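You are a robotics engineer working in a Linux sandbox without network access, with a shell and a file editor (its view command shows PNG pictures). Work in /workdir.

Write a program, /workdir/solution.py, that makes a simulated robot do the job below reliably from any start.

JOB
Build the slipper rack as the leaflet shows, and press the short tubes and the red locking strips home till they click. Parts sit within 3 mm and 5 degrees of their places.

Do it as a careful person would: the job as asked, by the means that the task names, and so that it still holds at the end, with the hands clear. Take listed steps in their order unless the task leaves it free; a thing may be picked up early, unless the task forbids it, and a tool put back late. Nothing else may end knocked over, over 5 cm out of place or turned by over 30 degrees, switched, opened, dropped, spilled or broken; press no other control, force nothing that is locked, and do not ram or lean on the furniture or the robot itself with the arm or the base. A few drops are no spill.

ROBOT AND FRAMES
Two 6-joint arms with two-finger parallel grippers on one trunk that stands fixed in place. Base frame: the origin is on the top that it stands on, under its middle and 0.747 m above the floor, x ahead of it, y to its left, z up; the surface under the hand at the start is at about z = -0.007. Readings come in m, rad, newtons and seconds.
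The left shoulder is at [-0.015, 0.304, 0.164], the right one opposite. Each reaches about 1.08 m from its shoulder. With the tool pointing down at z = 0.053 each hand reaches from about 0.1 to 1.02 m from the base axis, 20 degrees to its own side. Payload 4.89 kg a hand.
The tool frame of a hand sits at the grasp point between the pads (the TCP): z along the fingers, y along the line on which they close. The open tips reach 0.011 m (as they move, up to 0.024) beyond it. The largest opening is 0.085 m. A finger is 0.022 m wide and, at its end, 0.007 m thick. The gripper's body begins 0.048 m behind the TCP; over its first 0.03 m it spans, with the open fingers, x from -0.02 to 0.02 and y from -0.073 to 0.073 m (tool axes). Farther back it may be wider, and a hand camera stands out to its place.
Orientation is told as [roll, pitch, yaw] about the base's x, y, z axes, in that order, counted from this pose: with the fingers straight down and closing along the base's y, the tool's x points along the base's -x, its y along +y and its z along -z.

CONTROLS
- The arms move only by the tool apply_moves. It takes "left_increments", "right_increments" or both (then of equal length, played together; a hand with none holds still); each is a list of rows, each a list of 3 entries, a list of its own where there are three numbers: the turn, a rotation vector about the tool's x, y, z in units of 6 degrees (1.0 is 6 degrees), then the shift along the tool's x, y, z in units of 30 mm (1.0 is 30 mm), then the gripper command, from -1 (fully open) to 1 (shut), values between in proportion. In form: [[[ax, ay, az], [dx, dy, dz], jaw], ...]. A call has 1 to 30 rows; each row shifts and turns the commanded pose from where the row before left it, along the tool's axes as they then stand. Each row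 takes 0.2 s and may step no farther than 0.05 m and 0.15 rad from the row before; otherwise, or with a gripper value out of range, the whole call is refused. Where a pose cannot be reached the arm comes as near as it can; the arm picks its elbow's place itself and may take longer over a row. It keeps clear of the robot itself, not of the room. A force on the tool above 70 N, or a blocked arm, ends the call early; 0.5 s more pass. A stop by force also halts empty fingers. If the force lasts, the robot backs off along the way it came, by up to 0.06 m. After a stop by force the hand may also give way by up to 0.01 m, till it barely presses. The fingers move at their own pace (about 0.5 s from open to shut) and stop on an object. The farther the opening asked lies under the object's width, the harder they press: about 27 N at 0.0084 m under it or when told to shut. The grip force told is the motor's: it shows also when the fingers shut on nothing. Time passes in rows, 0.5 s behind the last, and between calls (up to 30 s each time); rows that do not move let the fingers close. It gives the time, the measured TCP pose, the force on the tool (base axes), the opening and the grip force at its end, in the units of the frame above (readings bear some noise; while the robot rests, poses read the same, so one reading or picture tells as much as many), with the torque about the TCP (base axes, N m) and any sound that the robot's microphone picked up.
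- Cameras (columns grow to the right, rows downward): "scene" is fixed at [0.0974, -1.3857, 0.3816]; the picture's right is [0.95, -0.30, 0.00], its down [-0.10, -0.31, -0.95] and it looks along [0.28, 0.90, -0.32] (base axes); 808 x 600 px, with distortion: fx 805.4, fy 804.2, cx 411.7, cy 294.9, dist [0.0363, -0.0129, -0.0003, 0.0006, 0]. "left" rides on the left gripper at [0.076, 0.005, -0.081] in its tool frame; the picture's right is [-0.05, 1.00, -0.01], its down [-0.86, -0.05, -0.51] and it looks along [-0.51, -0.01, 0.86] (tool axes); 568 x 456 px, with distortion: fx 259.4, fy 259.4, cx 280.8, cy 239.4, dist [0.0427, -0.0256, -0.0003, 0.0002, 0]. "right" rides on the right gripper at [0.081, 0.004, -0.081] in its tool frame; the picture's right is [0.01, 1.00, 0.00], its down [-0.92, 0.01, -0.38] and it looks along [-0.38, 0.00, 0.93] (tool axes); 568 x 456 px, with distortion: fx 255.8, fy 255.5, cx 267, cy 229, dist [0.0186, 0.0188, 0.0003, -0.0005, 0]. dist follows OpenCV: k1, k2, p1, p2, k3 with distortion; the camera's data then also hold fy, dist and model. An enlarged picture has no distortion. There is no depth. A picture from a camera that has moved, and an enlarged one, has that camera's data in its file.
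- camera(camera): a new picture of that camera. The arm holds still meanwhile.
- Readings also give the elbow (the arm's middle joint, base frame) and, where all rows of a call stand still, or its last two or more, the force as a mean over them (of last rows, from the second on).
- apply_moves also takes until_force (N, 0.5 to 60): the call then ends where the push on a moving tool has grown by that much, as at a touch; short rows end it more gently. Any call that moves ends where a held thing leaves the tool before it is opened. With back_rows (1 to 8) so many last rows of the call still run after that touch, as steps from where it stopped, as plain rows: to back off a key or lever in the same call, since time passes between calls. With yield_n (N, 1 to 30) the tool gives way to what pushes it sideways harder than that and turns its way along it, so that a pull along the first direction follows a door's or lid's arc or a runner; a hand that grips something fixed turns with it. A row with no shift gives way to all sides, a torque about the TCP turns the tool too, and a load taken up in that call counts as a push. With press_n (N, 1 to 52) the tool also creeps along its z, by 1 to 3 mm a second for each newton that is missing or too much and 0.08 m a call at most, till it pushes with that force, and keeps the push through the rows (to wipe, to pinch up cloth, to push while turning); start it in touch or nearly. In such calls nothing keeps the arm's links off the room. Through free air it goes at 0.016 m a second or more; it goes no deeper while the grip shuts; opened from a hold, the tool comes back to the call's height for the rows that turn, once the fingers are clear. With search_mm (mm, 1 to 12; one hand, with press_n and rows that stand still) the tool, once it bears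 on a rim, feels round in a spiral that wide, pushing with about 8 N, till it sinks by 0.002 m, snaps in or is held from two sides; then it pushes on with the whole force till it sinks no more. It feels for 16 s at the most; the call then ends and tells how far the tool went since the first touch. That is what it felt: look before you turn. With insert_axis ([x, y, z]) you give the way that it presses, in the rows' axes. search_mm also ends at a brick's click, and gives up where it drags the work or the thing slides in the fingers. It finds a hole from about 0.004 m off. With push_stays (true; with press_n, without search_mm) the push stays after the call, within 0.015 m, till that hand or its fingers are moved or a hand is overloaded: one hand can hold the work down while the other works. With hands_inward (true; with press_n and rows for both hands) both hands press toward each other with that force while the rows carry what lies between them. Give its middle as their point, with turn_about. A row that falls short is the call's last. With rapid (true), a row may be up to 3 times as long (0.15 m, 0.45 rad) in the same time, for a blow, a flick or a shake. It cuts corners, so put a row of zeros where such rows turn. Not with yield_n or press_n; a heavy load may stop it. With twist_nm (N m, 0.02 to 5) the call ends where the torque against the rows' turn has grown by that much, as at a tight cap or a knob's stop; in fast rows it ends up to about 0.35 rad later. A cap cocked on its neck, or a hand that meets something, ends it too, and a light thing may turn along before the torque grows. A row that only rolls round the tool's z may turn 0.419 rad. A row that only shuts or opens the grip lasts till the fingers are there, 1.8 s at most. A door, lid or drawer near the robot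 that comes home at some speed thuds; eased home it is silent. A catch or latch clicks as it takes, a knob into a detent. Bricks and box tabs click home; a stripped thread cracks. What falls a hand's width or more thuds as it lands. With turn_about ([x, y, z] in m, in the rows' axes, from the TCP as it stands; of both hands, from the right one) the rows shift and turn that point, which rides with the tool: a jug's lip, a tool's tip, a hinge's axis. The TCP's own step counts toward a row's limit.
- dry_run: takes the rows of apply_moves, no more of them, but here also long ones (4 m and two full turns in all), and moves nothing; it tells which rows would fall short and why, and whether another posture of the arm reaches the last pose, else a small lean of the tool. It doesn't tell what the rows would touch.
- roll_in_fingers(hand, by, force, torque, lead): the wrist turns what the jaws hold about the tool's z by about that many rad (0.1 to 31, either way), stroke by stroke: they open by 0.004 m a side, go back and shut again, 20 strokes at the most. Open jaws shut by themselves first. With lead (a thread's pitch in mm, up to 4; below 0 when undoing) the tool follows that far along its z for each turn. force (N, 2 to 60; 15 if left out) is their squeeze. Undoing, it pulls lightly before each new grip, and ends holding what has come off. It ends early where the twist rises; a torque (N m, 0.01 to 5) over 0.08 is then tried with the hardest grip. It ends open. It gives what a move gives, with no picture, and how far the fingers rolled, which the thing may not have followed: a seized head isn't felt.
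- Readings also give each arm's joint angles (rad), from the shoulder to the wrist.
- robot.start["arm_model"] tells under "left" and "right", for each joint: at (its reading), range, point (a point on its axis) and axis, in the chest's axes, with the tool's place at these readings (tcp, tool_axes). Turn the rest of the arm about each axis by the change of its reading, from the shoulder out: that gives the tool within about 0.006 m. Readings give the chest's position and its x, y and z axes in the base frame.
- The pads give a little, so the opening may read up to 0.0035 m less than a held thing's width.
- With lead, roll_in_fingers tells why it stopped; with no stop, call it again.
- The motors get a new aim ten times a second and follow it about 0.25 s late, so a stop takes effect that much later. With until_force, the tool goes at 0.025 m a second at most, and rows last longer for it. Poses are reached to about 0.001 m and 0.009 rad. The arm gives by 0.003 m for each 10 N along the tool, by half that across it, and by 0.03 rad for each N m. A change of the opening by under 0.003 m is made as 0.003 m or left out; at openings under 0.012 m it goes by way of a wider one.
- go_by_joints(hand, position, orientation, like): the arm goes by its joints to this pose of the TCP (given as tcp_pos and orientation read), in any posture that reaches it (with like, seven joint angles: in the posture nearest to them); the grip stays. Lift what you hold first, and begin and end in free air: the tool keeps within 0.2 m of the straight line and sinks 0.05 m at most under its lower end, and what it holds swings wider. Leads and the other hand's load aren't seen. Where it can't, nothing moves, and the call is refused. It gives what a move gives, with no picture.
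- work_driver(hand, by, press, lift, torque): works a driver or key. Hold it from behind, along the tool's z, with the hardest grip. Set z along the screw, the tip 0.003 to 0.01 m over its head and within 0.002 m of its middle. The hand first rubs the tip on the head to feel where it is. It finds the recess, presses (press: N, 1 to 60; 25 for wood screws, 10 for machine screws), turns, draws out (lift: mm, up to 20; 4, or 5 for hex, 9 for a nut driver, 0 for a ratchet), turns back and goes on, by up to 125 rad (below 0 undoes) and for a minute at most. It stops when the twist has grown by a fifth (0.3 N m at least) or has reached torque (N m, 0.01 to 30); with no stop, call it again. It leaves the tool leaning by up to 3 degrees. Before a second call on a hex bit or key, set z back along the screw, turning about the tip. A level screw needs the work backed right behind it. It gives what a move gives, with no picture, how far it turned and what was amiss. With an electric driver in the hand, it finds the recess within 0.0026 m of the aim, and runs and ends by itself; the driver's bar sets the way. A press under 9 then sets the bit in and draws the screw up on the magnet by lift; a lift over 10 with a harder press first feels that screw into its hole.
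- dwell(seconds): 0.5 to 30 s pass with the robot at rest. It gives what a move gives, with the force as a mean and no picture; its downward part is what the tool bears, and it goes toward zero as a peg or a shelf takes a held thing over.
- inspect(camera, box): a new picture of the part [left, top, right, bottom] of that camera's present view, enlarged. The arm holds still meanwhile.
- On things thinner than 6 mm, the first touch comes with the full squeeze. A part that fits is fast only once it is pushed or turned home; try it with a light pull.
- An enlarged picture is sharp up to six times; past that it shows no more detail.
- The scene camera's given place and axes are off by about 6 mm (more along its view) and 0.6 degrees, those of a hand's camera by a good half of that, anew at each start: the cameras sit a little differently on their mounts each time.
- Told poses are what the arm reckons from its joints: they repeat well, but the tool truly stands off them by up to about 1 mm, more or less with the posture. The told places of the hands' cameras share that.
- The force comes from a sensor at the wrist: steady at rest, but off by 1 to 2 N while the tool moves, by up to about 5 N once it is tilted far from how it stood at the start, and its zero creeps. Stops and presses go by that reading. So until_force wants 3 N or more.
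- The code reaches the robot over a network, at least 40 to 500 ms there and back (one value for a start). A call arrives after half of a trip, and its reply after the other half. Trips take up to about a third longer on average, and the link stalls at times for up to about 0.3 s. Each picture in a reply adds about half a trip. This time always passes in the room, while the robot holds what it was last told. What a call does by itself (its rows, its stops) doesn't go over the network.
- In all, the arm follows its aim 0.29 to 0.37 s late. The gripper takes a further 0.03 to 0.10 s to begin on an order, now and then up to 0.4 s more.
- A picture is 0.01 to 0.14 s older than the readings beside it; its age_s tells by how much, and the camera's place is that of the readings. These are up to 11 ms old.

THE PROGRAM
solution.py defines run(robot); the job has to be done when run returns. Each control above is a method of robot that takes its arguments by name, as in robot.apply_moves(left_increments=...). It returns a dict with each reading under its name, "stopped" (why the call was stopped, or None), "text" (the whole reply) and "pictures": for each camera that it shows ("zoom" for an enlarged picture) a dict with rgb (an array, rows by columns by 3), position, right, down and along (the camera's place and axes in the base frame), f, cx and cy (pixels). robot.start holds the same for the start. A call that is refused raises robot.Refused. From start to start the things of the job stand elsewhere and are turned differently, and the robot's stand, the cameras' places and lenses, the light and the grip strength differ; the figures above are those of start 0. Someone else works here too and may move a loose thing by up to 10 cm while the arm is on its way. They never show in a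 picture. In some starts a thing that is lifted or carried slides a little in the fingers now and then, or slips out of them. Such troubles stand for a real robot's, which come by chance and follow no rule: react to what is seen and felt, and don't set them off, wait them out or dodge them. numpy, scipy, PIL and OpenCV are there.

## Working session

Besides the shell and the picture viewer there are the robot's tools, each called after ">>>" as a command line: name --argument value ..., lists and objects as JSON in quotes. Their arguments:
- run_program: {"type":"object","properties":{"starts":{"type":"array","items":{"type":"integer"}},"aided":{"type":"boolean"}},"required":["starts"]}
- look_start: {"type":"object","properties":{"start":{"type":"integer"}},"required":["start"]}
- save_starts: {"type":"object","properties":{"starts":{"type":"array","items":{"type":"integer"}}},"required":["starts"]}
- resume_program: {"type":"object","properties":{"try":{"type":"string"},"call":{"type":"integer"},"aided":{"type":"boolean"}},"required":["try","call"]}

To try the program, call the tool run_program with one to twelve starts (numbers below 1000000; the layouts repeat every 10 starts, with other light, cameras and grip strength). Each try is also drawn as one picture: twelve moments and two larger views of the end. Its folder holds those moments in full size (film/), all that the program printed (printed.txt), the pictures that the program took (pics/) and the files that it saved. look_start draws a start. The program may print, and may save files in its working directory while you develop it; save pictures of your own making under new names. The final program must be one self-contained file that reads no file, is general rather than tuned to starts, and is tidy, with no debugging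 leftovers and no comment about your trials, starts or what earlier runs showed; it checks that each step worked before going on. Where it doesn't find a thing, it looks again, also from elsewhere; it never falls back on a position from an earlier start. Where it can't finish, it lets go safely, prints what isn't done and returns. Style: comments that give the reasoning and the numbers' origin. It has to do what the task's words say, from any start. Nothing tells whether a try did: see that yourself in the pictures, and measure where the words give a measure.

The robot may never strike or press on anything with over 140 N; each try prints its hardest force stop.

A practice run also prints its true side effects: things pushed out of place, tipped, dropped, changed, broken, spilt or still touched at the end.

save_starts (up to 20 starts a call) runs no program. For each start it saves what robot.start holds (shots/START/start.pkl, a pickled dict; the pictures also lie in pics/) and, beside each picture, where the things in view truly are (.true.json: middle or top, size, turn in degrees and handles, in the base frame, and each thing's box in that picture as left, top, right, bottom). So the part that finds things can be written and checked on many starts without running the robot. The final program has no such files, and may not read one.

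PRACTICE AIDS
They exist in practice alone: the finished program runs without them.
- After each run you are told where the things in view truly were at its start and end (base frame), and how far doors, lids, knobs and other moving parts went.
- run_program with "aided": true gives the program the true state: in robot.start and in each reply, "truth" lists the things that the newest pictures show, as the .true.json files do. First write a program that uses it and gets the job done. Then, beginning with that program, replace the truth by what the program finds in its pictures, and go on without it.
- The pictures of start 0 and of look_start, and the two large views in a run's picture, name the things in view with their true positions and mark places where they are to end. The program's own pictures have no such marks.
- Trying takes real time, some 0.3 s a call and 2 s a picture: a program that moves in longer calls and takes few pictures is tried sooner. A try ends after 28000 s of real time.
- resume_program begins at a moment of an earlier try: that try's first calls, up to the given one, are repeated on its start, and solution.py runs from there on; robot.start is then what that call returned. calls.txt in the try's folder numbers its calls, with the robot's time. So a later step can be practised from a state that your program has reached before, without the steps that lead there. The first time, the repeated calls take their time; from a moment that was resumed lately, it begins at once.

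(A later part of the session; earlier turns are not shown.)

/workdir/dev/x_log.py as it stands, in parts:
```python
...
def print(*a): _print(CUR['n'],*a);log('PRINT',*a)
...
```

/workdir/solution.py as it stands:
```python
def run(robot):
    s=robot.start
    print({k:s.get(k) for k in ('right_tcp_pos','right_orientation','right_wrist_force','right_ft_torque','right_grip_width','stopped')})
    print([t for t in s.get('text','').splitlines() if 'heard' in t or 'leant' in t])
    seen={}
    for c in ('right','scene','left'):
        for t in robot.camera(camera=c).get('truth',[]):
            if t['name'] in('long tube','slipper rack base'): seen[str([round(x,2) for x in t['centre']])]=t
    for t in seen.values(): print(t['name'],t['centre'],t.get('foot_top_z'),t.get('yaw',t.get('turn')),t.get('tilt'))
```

>>> resume_program --try "028_start106" --call 310 --aided true

```text
start 106: the program ran to its end; ended at 567 s after 3 calls; force stops 0; side effects: none; picture: runs/031_start106/film.png
truly, at the start (base frame, m): slipper rack base middle [0.307, -0.337, 0.015], turned -96.0 degrees; side bar middle [0.324, -0.601, 0.015], turned -91.0 degrees; side bar middle [0.283, -0.653, 0.015], turned -89.0 degrees; long tube middle [0.382, 0.03, 0.012], turned 169.0 degrees; long tube middle [0.374, -0.01, 0.012], turned 169.0 degrees; long tube middle [0.366, -0.052, 0.012], turned 169.0 degrees; long tube middle [0.359, -0.09, 0.012], turned 169.0 degrees; long tube middle [0.351, -0.13, 0.012], turned 169.0 degrees; short tube middle [0.213, -0.535, 0.068], turned -134.0 degrees; short tube middle [0.257, -0.539, 0.068], turned 93.0 degrees; short tube middle [0.302, -0.543, 0.068], turned -131.0 degrees; short tube middle [0.346, -0.547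, 0.068], turned -134.0 degrees; locking strip middle [0.273, -0.71, 0.001], turned -84.0 degrees; locking strip middle [0.23, -0.798, 0.001], turned -78.0 degrees; kitchen roll middle [0.351, -0.953, 0.11], turned 29.0 degrees; tube rest middle [0.366, -0.051, 0.004], turned -101.0 degrees
truly, at the end (base frame, m): slipper rack base middle [0.384, -0.337, 0.015], turned -89.0 degrees; side bar middle [0.383, -0.203, 0.147], turned -89.0 degrees; side bar middle [0.386, -0.471, 0.147], turned 91.0 degrees; long tube middle [0.336, 0.035, 0.012], turned 169.0 degrees; long tube middle [0.352, -0.338, 0.153], turned 91.0 degrees; long tube middle [0.384, -0.338, 0.153], turned -89.0 degrees; long tube middle [0.418, -0.337, 0.154], turned 91.0 degrees; long tube middle [0.45, -0.336, 0.154], turned -89.0 degrees; short tube middle [0.475, -0.202, 0.077], turned -60.0 degrees; short tube middle [0.478, -0.47, 0.077], turned -59.0 degrees; short tube middle [0.291, -0.205, 0.077], turned 123.0 degrees; short tube middle [0.294, -0.472, 0.077], turned 74.0 degrees; locking strip middle [0.273, -0.71, 0.001], turned -84.0 degrees; locking strip middle [0.23, -0.798, 0.001], turned -78.0 degrees; tube rest middle [0.366, -0.053, 0.004], turned -100.0 degrees; shine brush middle [0.338, 0.127, 0.016], turned -16.0 degrees
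{'right_tcp_pos': [0.431, 0.0163, 0.2643], 'right_orientation': [-0.005, 0.01, 2.959], 'right_wrist_force': [0.2, 0.7, 0.0], 'right_ft_torque': [-0.09, 0.04, 0.0], 'right_grip_width': 0.0, 'stopped': 'stopped in row 9 (right hand): the held thing left the tool; the commanded pose is now the measured one'}
[]
slipper rack base [0.384, -0.337, 0.015] [-0.005, 0.034] -89.0 0
long tube [0.336, 0.035, 0.012] [0.006, 0.019] 169.0 11
long tube [0.352, -0.338, 0.153] [0.147, 0.16] 91.0 11
long tube [0.384, -0.338, 0.153] [0.147, 0.16] -89.0 11
long tube [0.418, -0.337, 0.154] [0.147, 0.16] 91.0 12
long tube [0.45, -0.336, 0.154] [0.147, 0.16] -89.0 11
```

```bash
cd /workdir && cp tmp/solution_028.py solution.py; for k in post bar tube strip; do echo $k; cat runs/02[1-9]*/log.txt | grep " gauge $k" | awk '{print $4, $5}' | tr -d '[]' | sort -k2 -n | awk '{printf "%s ", $2} END {print ""}' | cut -c1-600; done; cat runs/02[1-9]*/log.txt | grep " seat tube" | awk '{print $5}' | tr -d '[]' | sort -n | tr '\n' ' '; cat dev/p2.py
```

```text
post
0.71 0.76 0.79 0.79 0.81 0.82 0.84 0.86 0.86 0.89 0.92 0.95 0.95 0.96 0.96 0.96 0.96 0.98 0.98 0.98 0.98 0.98 0.98 1. 1. 1. 1. 1. 1. 1. 1. 1. 1. 1. 1. 1. 1. 1. 1. 1. 1. 1. 
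bar
0.71 0.8 0.84 0.86 0.86 0.87 0.91 0.93 0.93 0.93 0.95 0.97 0.97 0.98 0.98 1. 
tube
0.43 0.76 0.92 0.92 0.95 0.95 0.95 0.95 0.95 0.95 0.96 1. 1. 1. 1. 1. 1. 1. 1. 1. 1. 1. 1. 1. 1. 1. 1. 1. 1. 1. 1. 1. 1. 1. 
strip
0.97 1. 1. 1. 1. 1. 1. 1. 1. 1. 1. 1. 1. 1. 
0.86 0.9 0.9 0.9 0.9 0.9 0.91 0.91 0.95 0.95 0.95 0.95 1. 1. 1. 1. 1. 1. 1. 1. 1. 1. 1. 1. 1. 1. 1. 1. 1. 1. 1. 1. 1. 1. 
# ---------------------------------------------------------------------------------------- vision
# An outline is a list of edge points with their directions, running so that the thing lies on
# the left as the camera sees it.

def stroke(start, end, count):
    start, end = np.array(start, float), np.array(end, float)
    along = (np.arange(count)[:, None] + 0.8) / (count + 0.6)   # keeps off the corners
    return np.c_[start + along * (end - start), np.tile(unit(end - start), (count, 1))]


def arc(middle, radius, first, last, count):
    angles = first + (np.arange(count) + 0.5) / count * (last - first)
    out = np.c_[np.cos(angles), np.sin(angles), 0 * angles]
    return np.c_[middle + radius * out, np.sign(last - first) * np.cross(Z, out)]


def and_turned(*pieces):
    """The pieces and their copies half a turn round."""
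    edges = np.vstack(pieces)
    return np.vstack([edges, edges * [-1, -1, 1, -1, -1, 1]])


def top_outlines():
    """The upper faces of the things that are found by them."""
    inner, outer = SOCKET_Y - RAIL_HALF, SOCKET_Y + RAIL_HALF
    base = [stroke((0.078, outer, RAIL_TOP), (-0.078, outer, RAIL_TOP), 24)]
    for i in range(-2, 3):
        x = i * SLAT_PITCH + SLAT_HALF
        base.append(stroke((x, -inner, SLAT_TOP), (x, inner, SLAT_TOP), 14))
        if i < 2:
            base.append(stroke((x, inner, RAIL_TOP), (x + SLAT_PITCH - 2 * SLAT_HALF, inner, RAIL_TOP), 4))
    for x in (SOCKET_X, -SOCKET_X):
        base.append(arc((x, SOCKET_Y, SOCKET_TOP - 0.001), BORE_R, np.pi, -np.pi, 14))
        base.append(arc((x, SOCKET_Y, SOCKET_TOP - 0.0005), SOCKET_R, -np.pi, np.pi, 14))
    h, z = BAR_HALF, BAR_TOP
    bar = [stroke((BAR_BODY, h, z), (-BAR_BODY, h, z), 24), and_turned(arc((SOCKET_X, 0, z), h, -2.1, 2.1, 12))]
    stops = [-BAR_BODY] + [i * NOTCH_PITCH + a * NOTCH_HALF for i in range(-2, 3) for a in (-1, 1)] + [BAR_BODY]
    bar += [stroke((a, -h, z), (b, -h, z), 3) for a, b in zip(stops[::2], stops[1::2])]
    for a, b in zip(stops[1::2], stops[2::2]):
        path = [(a, -h, z), (a, NOTCH_WALL, z), (b, NOTCH_WALL, z), (b, -h, z)]
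        bar += [stroke(p, q, 3) for p, q in zip(path, path[1:])]
    rest = [stroke((REST_X, (i + 0.17) * REST_PITCH, REST_TOP), (REST_X, (i + 0.83) * REST_PITCH, REST_TOP), 5)
            for i in range(-2, 2)] + [stroke((0.065, REST_Y, 0.003), (-0.065, REST_Y, 0.003), 16)]
    rise = LEAFLET_FACE[:3, 2] * 0.12
    leaflet = [stroke(LEAFLET_HALF * Y, -LEAFLET_HALF * Y, 60),
               stroke(-LEAFLET_HALF * Y, rise - LEAFLET_HALF * Y, 10),
               stroke(rise + LEAFLET_HALF * Y, LEAFLET_HALF * Y, 10)]
    return {"base": and_turned(*base), "bar": np.vstack(bar), "rest": and_turned(*rest),
            "leaflet": np.vstack(leaflet)}


TOP_OUTLINES = top_outlines()


def rod_outline(half, radius, eyes):
    """A rod along x, from each eye: its two flanks and the rims of its ends as far as they show."""
    toward = unit(eyes * [0, 1, 1])[:, None]
    side = np.cross(toward, X)
    front, back = np.linspace(-0.9, 0.9, 7)[:, None], np.linspace(1.2, 2 * np.pi - 1.2, 13)[:, None]
    pieces = []
    for sign in (1, -1):
        pieces.append((np.linspace(-0.95, 0.95, 30)[:, None] * half * X - sign * radius * side, sign * X, True))
        beyond = sign * eyes[:, :1] - half
        hidden = -beyond > length(eyes[:, None, 1:])   # the chamfer faces away from the eye
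        face_shows = beyond > 0.3 * length(eyes[:, None, 1:])
        for x, r, angles, way, shows in ((half - CHAMFER, radius, front, sign, hidden),
                                         (half, radius - CHAMFER, front, sign, ~hidden),
                                         (half, radius - CHAMFER, back, -sign, face_shows)):
            pieces.append((sign * x * X + r * (np.cos(angles) * toward + np.sin(angles) * side),
                           way * (np.cos(angles) * side - np.sin(angles) * toward), shows))
    pieces = [(points, run + 0 * points, np.broadcast_to(shows, points.shape[:2])) for points, run, shows in pieces]
    return [np.concatenate(column, 1) for column in zip(*pieces)]


def box_outline(middle, half, eyes):
    """Silhouette of a box: the edges between a face that the eye sees and one that it doesn't."""
    points, directions, used = [], [], []
    for axis, (a, b) in itertools.product(range(3), CORNERS):
        run, first, second = np.roll(np.eye(3), -axis, 0) * [[1], [a], [b]]
        centre = middle + (first + second) * half
        edge = stroke(centre - run * half, centre + run * half, (20, 9, 2)[axis])[:, :3]
        sees_first, sees_second = (eyes - centre) @ first > 0, (eyes - centre) @ second > 0
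        points.append(np.broadcast_to(edge, (len(eyes),) + edge.shape))
        directions.append(np.where(sees_first, 1, -1)[:, None, None] * np.cross(first, second) + 0 * edge)
        used.append(np.repeat((sees_first != sees_second)[:, None], len(edge), 1))
    return np.concatenate(points, 1), np.concatenate(directions, 1), np.concatenate(used, 1)


def outline(thing, eyes):
    """Edge points, their directions and which of them count, for each eye; all in the thing's frame."""
    k = thing.scale
    if thing.kind in RODS:   # the outermost millimetre of a lying one mirrors the bench
        half, radius = np.multiply(RODS[thing.kind], k)
        return rod_outline(half, radius - 0.0009 * (thing.channel == "grey"), eyes)
    if thing.kind not in TOP_OUTLINES:
        middle, half, _ = BULK[thing.kind][0]
        return box_outline(np.multiply(middle, k), np.multiply(half, k), eyes)
    edges = np.tile(TOP_OUTLINES[thing.kind], (len(eyes), 1, 1))
    if thing.kind == "rest":   # its sides are as brown as its top: where one shows, its foot is the edge
        edges[..., 2] *= ((eyes[:, None] - edges[..., :3]) * np.cross(Z, edges[..., 3:])).sum(2) > 0
    return edges[..., :3] * (1 if thing.kind == "leaflet" else k), edges[..., 3:], np.ones(edges.shape[:2], bool)


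def blocked(eye, points, boxes):
    """Which points lie behind one of the boxes, seen from the eye."""
    hidden = np.zeros(len(points), bool)
    for pose, half, rounding in boxes:
        origin, rays = (eye - pose[:3, 3]) @ pose[:3, :3], (points - eye) @ pose[:3, :3] + 1e-12
        low, high = (-half - rounding - origin) / rays, (half + rounding - origin) / rays
        enter, leave = np.minimum(low, high).max(1), np.maximum(low, high).min(1)
        hidden |= (enter < leave) & (leave > 0) & (enter < 0.99)
    return hidden


def sample(image, pixels):
    """Bilinear values of an image at pixels (n x m x 2)."""
    pixels = pixels.astype(np.float32)
    return np.concatenate([cv2.remap(image, part[..., 0], part[..., 1], cv2.INTER_LINEAR)
                           for part in np.array_split(pixels, len(pixels) // 30000 + 1)])


class View:
    """A picture from the hand camera."""

    def __init__(self, picture, opening, arm):
        self.arm, self.told = arm, camera_pose(picture) @ inv(arm.camera)
        self.place()
        self.focal = np.array([picture["f"], picture.get("fy", picture["f"])])
        self.centre = np.array([picture["cx"], picture["cy"]]) - 0.5   # told from the pixels' corner
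        self.lens = np.array(picture.get("dist", np.zeros(5)), float)
        self.rgb = cv2.GaussianBlur(np.asarray(picture["rgb"], np.float32), (0, 0), 0.7)
        red, green, _ = np.moveaxis(self.rgb, 2, 0)
        # Edges are weighed against the light around them, so that shadows don't matter.
        self.light = cv2.GaussianBlur((red + green) / 2, (0, 0), 3) + 15
        self.tint = np.log((red + 1) / (green + 1))   # 0.13 to 0.23 under the cast on the bench, as far over it on wood
        # White stands out from the green bench best in red light; red and wood do so by their hue.
        # Steel mirrors its surroundings, and may differ from them either way in either. Lying flat,
        # it mirrors the grey ceiling.
        self.channels = {"white": [red.copy()], "red": [red - green], "steel": [red.copy(), red - green],
                         "grey": [0.3 * self.light * np.exp(-((self.tint - arm.cast) / 0.09) ** 2)]}
        self.open = self._past_hand(opening)
        self._slopes = {}

    def place(self):
        """Works out where tool and camera truly were, by what is known of the arm's errors."""
        self.tool = self.arm.correct([self.told], 1)[0]
        self.pose = self.tool @ self.arm.camera @ self.arm.mount
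        self.eye = self.pose[:3, 3]

    def _past_hand(self, opening):
        """1 for the pixels that the fingers leave free, else 0."""
        rows, columns = self.light.shape
        grid = np.dstack(np.meshgrid(np.arange(1.5, columns, 4), np.arange(1.5, rows, 4)))
        rays = np.dstack([(grid - self.centre) / self.focal, np.ones(grid.shape[:2])])
        boxes = [(self.tool @ shift(0, side * (opening / 2 + y), z), np.array(half), 0.0) for side in (1, -1)
                 for y, z, half in ((0.005, 0.002, (0.013, 0.006, 0.024)), (0.02, -0.03, (0.016, 0.018, 0.018)),
                                    (0.033, -0.055, (0.021, 0.032, 0.02)))]
        boxes.append((self.tool @ shift(z=-PALM - 0.02), np.array([0.021, 0.073, 0.02]), 0.0))
        free = ~blocked(self.eye, apply(self.pose, rays.reshape(-1, 3)), boxes).reshape(grid.shape[:2])
        free[[0, -1]] = free[:, [0, -1]] = False
        return cv2.resize(free.astype(np.float32), (columns, rows), interpolation=cv2.INTER_NEAREST)

    def project(self, points):
        local = (points - self.eye) @ self.pose[:3, :3]
        ideal = np.clip(local[..., :2] / np.maximum(local[..., 2:], 1e-4), -3, 3)
        r2 = np.minimum((ideal ** 2).sum(-1, keepdims=True), 2.6)   # the lens model ends at the corners
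        k1, k2, p1, p2 = self.lens[:4]
        bent = ideal * (1 + k1 * r2 + k2 * r2 ** 2 + 2 * (ideal @ [p2, p1])[..., None]) + r2 * [p2, p1]
        return self.centre + self.focal * bent

    def edge_pixels(self, points, directions):
        """Pixels of edge points, and the unit normals there that point into the thing."""
        pixels = self.project(points)
        run = unit(self.project(points + 2e-4 * directions) - pixels)
        return pixels, np.stack([run[..., 1], -run[..., 0]], -1)

    def slopes(self, channel, blur):
        if (channel, blur) not in self._slopes:
            slope = squashed_slopes(self.channels[channel], self.light, self.open)
            if blur:
                slope = cv2.GaussianBlur(slope, (0, 0), blur) * np.hypot(1, blur / 1.6)
            self._slopes[channel, blur] = slope
        return self._slopes[channel, blur]


def squashed_slopes(images, light, free):
    """A channel's gradient, its size squashed to under 1 so that faint edges count too."""
    images = [cv2.GaussianBlur(image, (0, 0), 0.8) for image in images]
    slopes = [np.dstack([cv2.Sobel(image, -1, 1, 0), cv2.Sobel(image, -1, 0, 1)]) / 8 for image in images]
    slope = slopes[0] if len(slopes) == 1 else sum(map(doubled, slopes))
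    return slope * (free / (length(slope) + 0.04 * light + 1e-6))[..., None]   # half way at 4 % a pixel


def doubled(slopes):
    """Slopes at twice their angle, so that an edge counts the same whichever side is the lighter."""
    x, y = np.moveaxis(slopes, -1, 0)
    return np.stack([x * x - y * y, 2 * x * y], -1) / (length(slopes)[..., None] + 1e-6)


def scores(views, thing, poses, blur):
    """How well the thing's edges agree with the views at each of many poses, about 0 to 1."""
    total, count = 0.0, 0.0
    for view in views:
        points, directions, used = outline(thing, apply(inv(poses), view.eye[None])[:, 0])
        keep = used.any(0)
        pixels, normals = view.edge_pixels(apply(poses, points[:, keep]),
                                           directions[:, keep] @ np.swapaxes(poses[:, :3, :3], 1, 2))
        slope = sample(view.slopes(thing.channel, blur), pixels)
        across = (slope * (doubled(normals) if thing.channel == "steel" else normals)).sum(-1)
        total = total + (across * used[:, keep]).sum(1)
        count = count + (np.maximum(sample(view.open, pixels), 0.3) * used[:, keep]).sum(1)
    return total / count


def best_of(views, thing, poses, blur):
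    """The one of many poses in which the thing agrees best with the views."""
    batches = np.array_split(poses, len(poses) // 3000 + 1)
    return poses[np.concatenate([scores(views, thing, batch, blur) for batch in batches]).argmax()]


def propped(views, part):
    """A fallen part may lie on other things with either end. Gives the pose that suits all views,
    of those that look the same in the first."""
    ends = apply(part.pose, apply(inv(part.pose), part.ends()) * X)
    sight = views[0].eye - ends
    rises = np.array(list(itertools.product(np.arange(0, 0.07, 0.003), repeat=2)))
    ends = ends + rises[..., None] * sight / sight[:, 2:]
    along = unit(ends[:, 1] - ends[:, 0])
    across = unit(np.cross(Z, along))
    poses = np.tile(np.eye(4), (len(ends), 1, 1))
    poses[:, :3] = np.stack([along, across, np.cross(along, across), ends.mean(1)], 2)
    return best_of(views, part, poses, 1.0)


def scan(views, thing, window, yaws, count=1):
    """The best places for a thing that is shifted within the window (x from, to, y from, to) and
    turned about the vertical: (score, pose), best first. Its outline is slid over the views,
    redrawn as from straight above at the outline's height."""
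    cell = 0.002
    level = shift(*-thing.pose[:2, 3]) @ thing.pose
    points, directions, used = outline(thing, apply(inv(level), np.array([[0.0, 0.0, 5.0]])))
    points, directions = apply(level, points[used]), directions[used] @ level[:3, :3].T
    height = np.median(points[:, 2])
    points, directions = (a[np.abs(points[:, 2] - height) < 0.016] for a in (points, directions))
    border = int(length(points[:, :2]).max() / cell) + 2
    xs, ys = (np.arange(a - border * cell, b + (border + 0.5) * cell, cell) for a, b in (window[:2], window[2:]))
    ground = np.stack(np.meshgrid(xs, ys, [height]), -1)[:, :, 0]
    field, seen = 0.0, 0.0
    for view in views:
        pixels = view.project(ground)
        free = cv2.erode(sample(view.open, pixels), np.ones((3, 3)))
        field = field + squashed_slopes([sample(image, pixels) for image in view.channels[thing.channel]],
                                        sample(view.light, pixels) * 1.5, free)
        seen = seen + free
    field = (field / np.maximum(seen, 1)[..., None]).astype(np.float32)
    best, best_yaw = -np.inf, 0.0
    for yaw in yaws:
        spin = turn(Z, yaw)[:3, :3]
        cells = np.round((points @ spin.T)[:, :2] / cell).astype(int) + border
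        normals = unit(np.cross(Z, directions @ spin.T)[:, :2])
        template = np.zeros((2 * border + 1, 2 * border + 1, 2), np.float32)
        np.add.at(template, (cells[:, 1], cells[:, 0]), normals)
        marks = cv2.matchTemplate(field, template, cv2.TM_CCORR) / len(points)
        best, best_yaw = np.maximum(marks, best), np.where(marks > best, yaw, best_yaw)
    found = []
    for _ in range(count):
        row, column = np.unravel_index(best.argmax(), best.shape)
        yaw = best_yaw[row, column]
        found.append((best[row, column], flat(xs[column + border], ys[row + border], 0, yaw) @ level))
        reach = np.array([np.cos(yaw), np.sin(yaw)]) * border   # the same thing, slid along itself
        cv2.line(best, *(tuple(int(v) for v in (column, row) + a * reach) for a in (1, -1)), -1.0, 11)
    return found


def find_edges(view, thing, others, reach):
    """Looks for the thing's edges within reach (m) of where they should be. Gives the outline's
    points in sight, the edge pixel for each, its normal, and how plain the edge is (0 to 1)."""
    points, directions, used = outline(thing, apply(inv(thing.pose), view.eye[None]))
    points, directions = points[used], directions[used]
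    world = apply(thing.pose, points)
    pixels, normals = view.edge_pixels(world, directions @ thing.pose[:3, :3].T)
    shown = (sample(view.open, pixels[None])[0] > 0.99) & ~blocked(
        view.eye, world, [box for other in others if other is not thing for box in other.boxes()])
    world, pixels, normals = world[shown], pixels[shown], normals[shown]
    if not len(world):
        return world, pixels, normals, np.zeros(0)
    width = np.maximum(reach * view.focal[0] / ((world - view.eye) @ view.pose[:3, 2]), 1.5)[:, None]
    steps = spread(width.max() + 1.5, 0.5)
    line = pixels[:, None] + steps[:, None] * normals[:, None]
    sideways = normals[:, None, ::-1] * [1, -1]
    profile = np.dstack([sum(sample(image, line + a * sideways) for a in (-1.5, 0, 1.5)) / 3
                         for image in view.channels[thing.channel]])
    slope = np.gradient(profile, 0.5, axis=1) / sample(view.light, pixels[:, None])[..., None]
    slope = length(slope) if thing.channel == "steel" else np.maximum(slope[..., 0], 0)
    before, here, after = slope[:, :-2], slope[:, 1:-1], slope[:, 2:]
    plain = here / (here + 0.025) * (here >= before) * (here > after) * (np.abs(steps[1:-1]) <= width)
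    pick = np.arange(len(world)), (plain * np.exp(-0.5 * (steps[1:-1] / width) ** 2)).argmax(1)
    fine = 0.25 * (after[pick] - before[pick]) / np.maximum(2 * here[pick] - before[pick] - after[pick], 1e-9)
    return world, pixels + (steps[1:-1][pick[1]] + np.clip(fine, -0.25, 0.25))[:, None] * normals, normals, plain[pick]


def place_by_ends(view, rod, freedom):
    """Moves a rod, as little as its freedom suggests, so that its ends lie where they show: at the
    first edge that is met on the way out along it. Edges behind it can't mislead this."""
    half, radius = np.multiply(RODS[rod.kind], rod.scale)
    eye = apply(inv(rod.pose), view.eye[None])[0]
    toward, angles = unit(eye * [0, 1, 1]), np.linspace(-0.8, 0.8, 9)[:, None]
    ring = radius * (np.cos(angles) * toward + np.sin(angles) * np.cross(toward, X))
    effects, misses = [], []
    for sign in (1, -1):
        rim = sign * (half - CHAMFER) * X + ring
        ray = unit(rim[4] - eye)
        if sign * ray[0] > -0.3 and length(apply(inv(view.tool) @ rod.pose, rim)[4]) < 0.04:
            continue   # it mirrors the fingers there, so that only the end's face would stand out
        across = unit(sign * (X - ray[0] * ray))
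        steps = spread(0.018, 0.0001)   # across the line of sight
        pixels = view.project(apply(rod.pose, rim + (steps / across[0])[:, None, None] * X))
        run = unit(pixels[-1] - pixels[0])
        change = np.median(length(sample(view.rgb, pixels + run) - sample(view.rgb, pixels - run))
                           * sample(view.open, pixels) / (sample(view.light, pixels) + 1), 1)
        # Along the steel the colour changes by 5 % in two pixels at most, at an end by 10 to 60 %.
        edges = np.flatnonzero((change[:-1] > np.quantile(change, 0.2) + 0.07) & (np.diff(change) < 0))
        if len(edges):
            effects.append(np.r_[across, np.cross(rim[4], across)] * freedom)
            misses.append(steps[edges[0]])
    if misses:
        rod.pose = rod.pose @ nudge(np.linalg.pinv(effects) @ misses * freedom)


def fit(views, thing, freedom, others=(), reaches=(0.003, 0.002, 0.001, 0.001), riders=(), seen_at=None):
    """Moves the thing so that its outline lies on the edges in the views. Freedom tells how far
    each of its six coordinates is in doubt. Riders are things fixed to it, whose edges count as its
    own. With seen_at, the pose in which each view by itself shows the thing, the kit's scale and the
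    errors of arm and camera are fitted too, so that the views come to agree.
    Gives, for each view, the share of the outline in sight that lies on an edge."""
    arm, calibrate = views[0].arm, seen_at is not None
    pose, scale, mount, zeros = thing.pose, thing.scale, arm.mount, arm.zeros
    doubt = np.r_[freedom, [0.05, 0.005, 0.005, 0.01] + [0.01] * 3 + [0.001] * 4 if calibrate else []] + 1e-7

    def misses(values, matches):
        thing.pose = pose @ nudge(values[:6])
        if calibrate:
            thing.scale = scale * (1 + values[6])
            arm.mount, arm.zeros = mount @ nudge(values[7:13]), zeros + values[13:]
            for view in views:
                view.place()
        return np.concatenate([((view.project(apply(thing.pose, points * thing.scale)) - pixels) * normals).sum(1)
                               for view, (points, pixels, normals, _) in zip(views, matches)])

    values = np.zeros(len(doubt))
    # An edge is good to half a pixel, or from near by to 0.25 mm, as the corners are rounded.
    fuzz = 0.0008 if thing.channel == "grey" else 0.00025
    for reach in reaches:
        matches, noise = [], []
        for view, start in zip(views, seen_at or [thing.pose] * len(views)):
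            whole = [thing.at(start)] + [rider.at(start @ inv(pose) @ rider.pose) for rider in riders]
            points, *rest = map(np.concatenate, zip(*[find_edges(view, piece, whole[1:] + list(others), reach)
                                                      for piece in whole]))
            matches.append((apply(inv(start), points) / thing.scale, *rest))
            noise = np.r_[noise, np.hypot(0.5, fuzz * view.focal[0] / length(points - view.eye))]
        seen_at = None
        plain = np.concatenate([match[3] for match in matches])
        slopes = np.transpose([misses(values + step, matches) - misses(values - step, matches)
                               for step in np.eye(len(values)) * 1e-5]) / 2e-5
        for _ in range(4):
            miss = misses(values, matches)
            weights = plain ** 2 / (noise ** 2 + (miss * 0.001 / reach) ** 2 * 2)
            weights /= 1 + (miss / noise * 0.0004 / reach) ** 2
            values = values - np.linalg.solve(slopes.T * weights @ slopes + np.diag(doubt ** -2),
                                              slopes.T @ (weights * miss) + values / doubt ** 2)
        miss = misses(values, matches)
    hits = np.split((np.abs(miss) < 2 * noise) & (plain > 0.35), np.cumsum([len(match[0]) for match in matches])[:-1])
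    return np.array([hit.sum() / max(len(hit), 20) for hit in hits])


class Clutter(Thing):
    """The bottles and kitchen rolls that stand about, as a map. A spot is free of them if, in some
    view, the bench or something low shows through the air above it."""

    CELL, TOP = 0.01, 0.218   # they are 0.23 high at most; the arm's model has 0.012 to spare

    def __init__(self, views, kit, leaflet, shoulder):
        super().__init__("clutter", shift(0.03, -1.2, leaflet.pose[2, 3]), 1)
        spots = apply(self.pose, np.moveaxis(np.mgrid[:66, :145, :1], 0, -1)[:, :, 0] * self.CELL)
        from_kit = gaps(spots + 0.004 * Z, 0, kit)
        # A tint, the logarithms of red over green and of green over blue, is the same in shadow.
        tints = [-np.diff(np.log(cv2.GaussianBlur(view.rgb, (0, 0), 1.5) + 4)) for view in views]
        around = [view.project(spots[None, (from_kit > 0.02) & (from_kit < 0.07)]) for view in views]
        seen = np.vstack([sample(tint, pixels)[sample(view.open, pixels) > 0.99]
                          for view, tint, pixels in zip(views, tints, around)])
        bench = np.median(seen[seen[:, 0] < np.median(seen[:, 0])], 0)
        shown, free = 0, False
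        for view, tint in zip(views, tints):
            # White paper is redder than the bench by 0.08 to 0.18, flat cardboard by 0.27 to 0.45.
            low = (length(tint - bench + (0.045, 0)) < 0.1) | (length(tint - bench - (0.39, 0.19)) < 0.2)
            low = cv2.erode(low * view.open, np.ones((5, 5)))
            for height in np.arange(0.01, 0.14, 0.03):
                pixels = view.project(spots + height * Z)
                shown, free = shown + sample(view.open, pixels), free | (sample(low, pixels) > 0.5)
        behind, beside, _ = np.moveaxis(apply(inv(leaflet.pose), spots), 2, 0)
        known = ((from_kit < 0.03) | (behind > -0.03) & (np.abs(beside) < LEAFLET_HALF + 0.03)
                 | (length((spots - shoulder - (0.03, 0.07, 0))[..., :2]) < 0.21))   # the arm's foot and housing
        tall = cv2.morphologyEx(np.uint8((shown > 3) & ~free & ~known), cv2.MORPH_OPEN, np.ones((3, 3)), borderValue=0)
        self.map = np.minimum(cv2.distanceTransform(1 - tall, cv2.DIST_L2, 5) * self.CELL, 1)

    def boxes(self):
        return []

    def distance(self, points):
        local = points - self.pose[:3, 3]
        cells = np.clip(np.round(local[..., :2] / self.CELL), 0, np.subtract(self.map.shape, 1)).astype(int)
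        aside = np.hypot(self.map[cells[..., 0], cells[..., 1]], length(local[..., :2] - cells * self.CELL))
        return np.hypot(aside, np.maximum(local[..., 2] - self.TOP, 0))
```

```bash
cd /workdir && for f in runs/0[12]*/log.txt; do grep -n "left the tool" $f | grep -v "^$" | while read l; do n=${l%%:*}; if ! sed -n "$((n-3)),${n}p" $f | grep -q INDUCED; then k=$(head -$n $f | grep "> build_in" | tail -1 | awk '{print $4}'); echo "$(dirname $f | cut -d/ -f2) $k $(echo $l | sed 's/F \[.*row/row/' | cut -c1-70) :: $(sed -n "$n,\$p" $f | grep -m1 truly | cut -c1-100)"; fi; done; done; for s in 100 101 106; do echo $s; python3 - <<E
c=[l.split() for l in open('/workdir/runs/028_start$s/calls.txt') if l[0].isdigit()]
s=[x[3] for x in c]
import json,os
fs=sorted(f for f in os.listdir('/workdir/runs/028_start$s/pics') if f.endswith('.json') and 'true' not in f)[3:]
m=dict(zip([int(x[0]) for x in c if x[3] in('camera','inspect')],fs))
for i in range(len(s)-12):
    if s[i:i+12]==['dry_run','apply_moves','camera','inspect']*3 and s[i-1]!='inspect': print(c[i][:2],[ (x[1],x[3][:3]) for x in c[i-6:i]])
E
done
```

```text
015_start27 bar 78:153 mv [346.7 -640.2 194.0] row 6 : the held thing left the tool; t :: 
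016_start22 tube 102:187 mv [350.1 -177.5 60.9] row 5 : the held thing left the tool; t :: 
024_start43 post 63:176 mv [439.4 -294.0 151.7] row 3 : the held thing left the tool; t :: 189   truly [('[458.0 -211.0 15.0]', 105)]
029_start100 tube 141:241 mv [286.0 -163.0 277.8] row 18 : the held thing left the tool; :: 253   truly [('[322.0 -170.0 13.0]', 15)]
029_start106 bar 75:169 mv [387.7 -666.1 72.8] row 7 : the held thing left the tool; th :: 181   truly [('[335.0 -667.0 15.0]', 0)]
029_start106 tube 166:311 mv [433.9 10.1 270.5] row 9 : the held thing left the tool; th :: 324   truly [('[384.0 54.0 11.0]', 49)]
100
['223', '444.0'] [('433.3', 'cam'), ('437.1', 'app'), ('438.3', 'app'), ('440.4', 'app'), ('440.5', 'dry'), ('443.9', 'app')]
101
['262', '573.5'] [('559.8', 'dry'), ('565.3', 'app'), ('565.5', 'cam'), ('569.6', 'app'), ('570.7', 'app'), ('573.2', 'app')]
['317', '659.4'] [('647.0', 'dry'), ('651.6', 'app'), ('651.8', 'cam'), ('655.9', 'app'), ('657.2', 'app'), ('659.1', 'app')]
106
['191', '386.7'] [('377.4', 'cam'), ('381.2', 'app'), ('382.4', 'app'), ('384.5', 'app'), ('384.6', 'dry'), ('386.6', 'app')]
['276', '520.7'] [('508.1', 'dry'), ('513.9', 'app'), ('513.9', 'cam'), ('517.8', 'app'), ('518.9', 'app'), ('520.6', 'app')]
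['356', '641.8'] [('633.1', 'app'), ('633.2', 'cam'), ('637.0', 'app'), ('638.2', 'app'), ('639.3', 'app'), ('641.7', 'app')]
```

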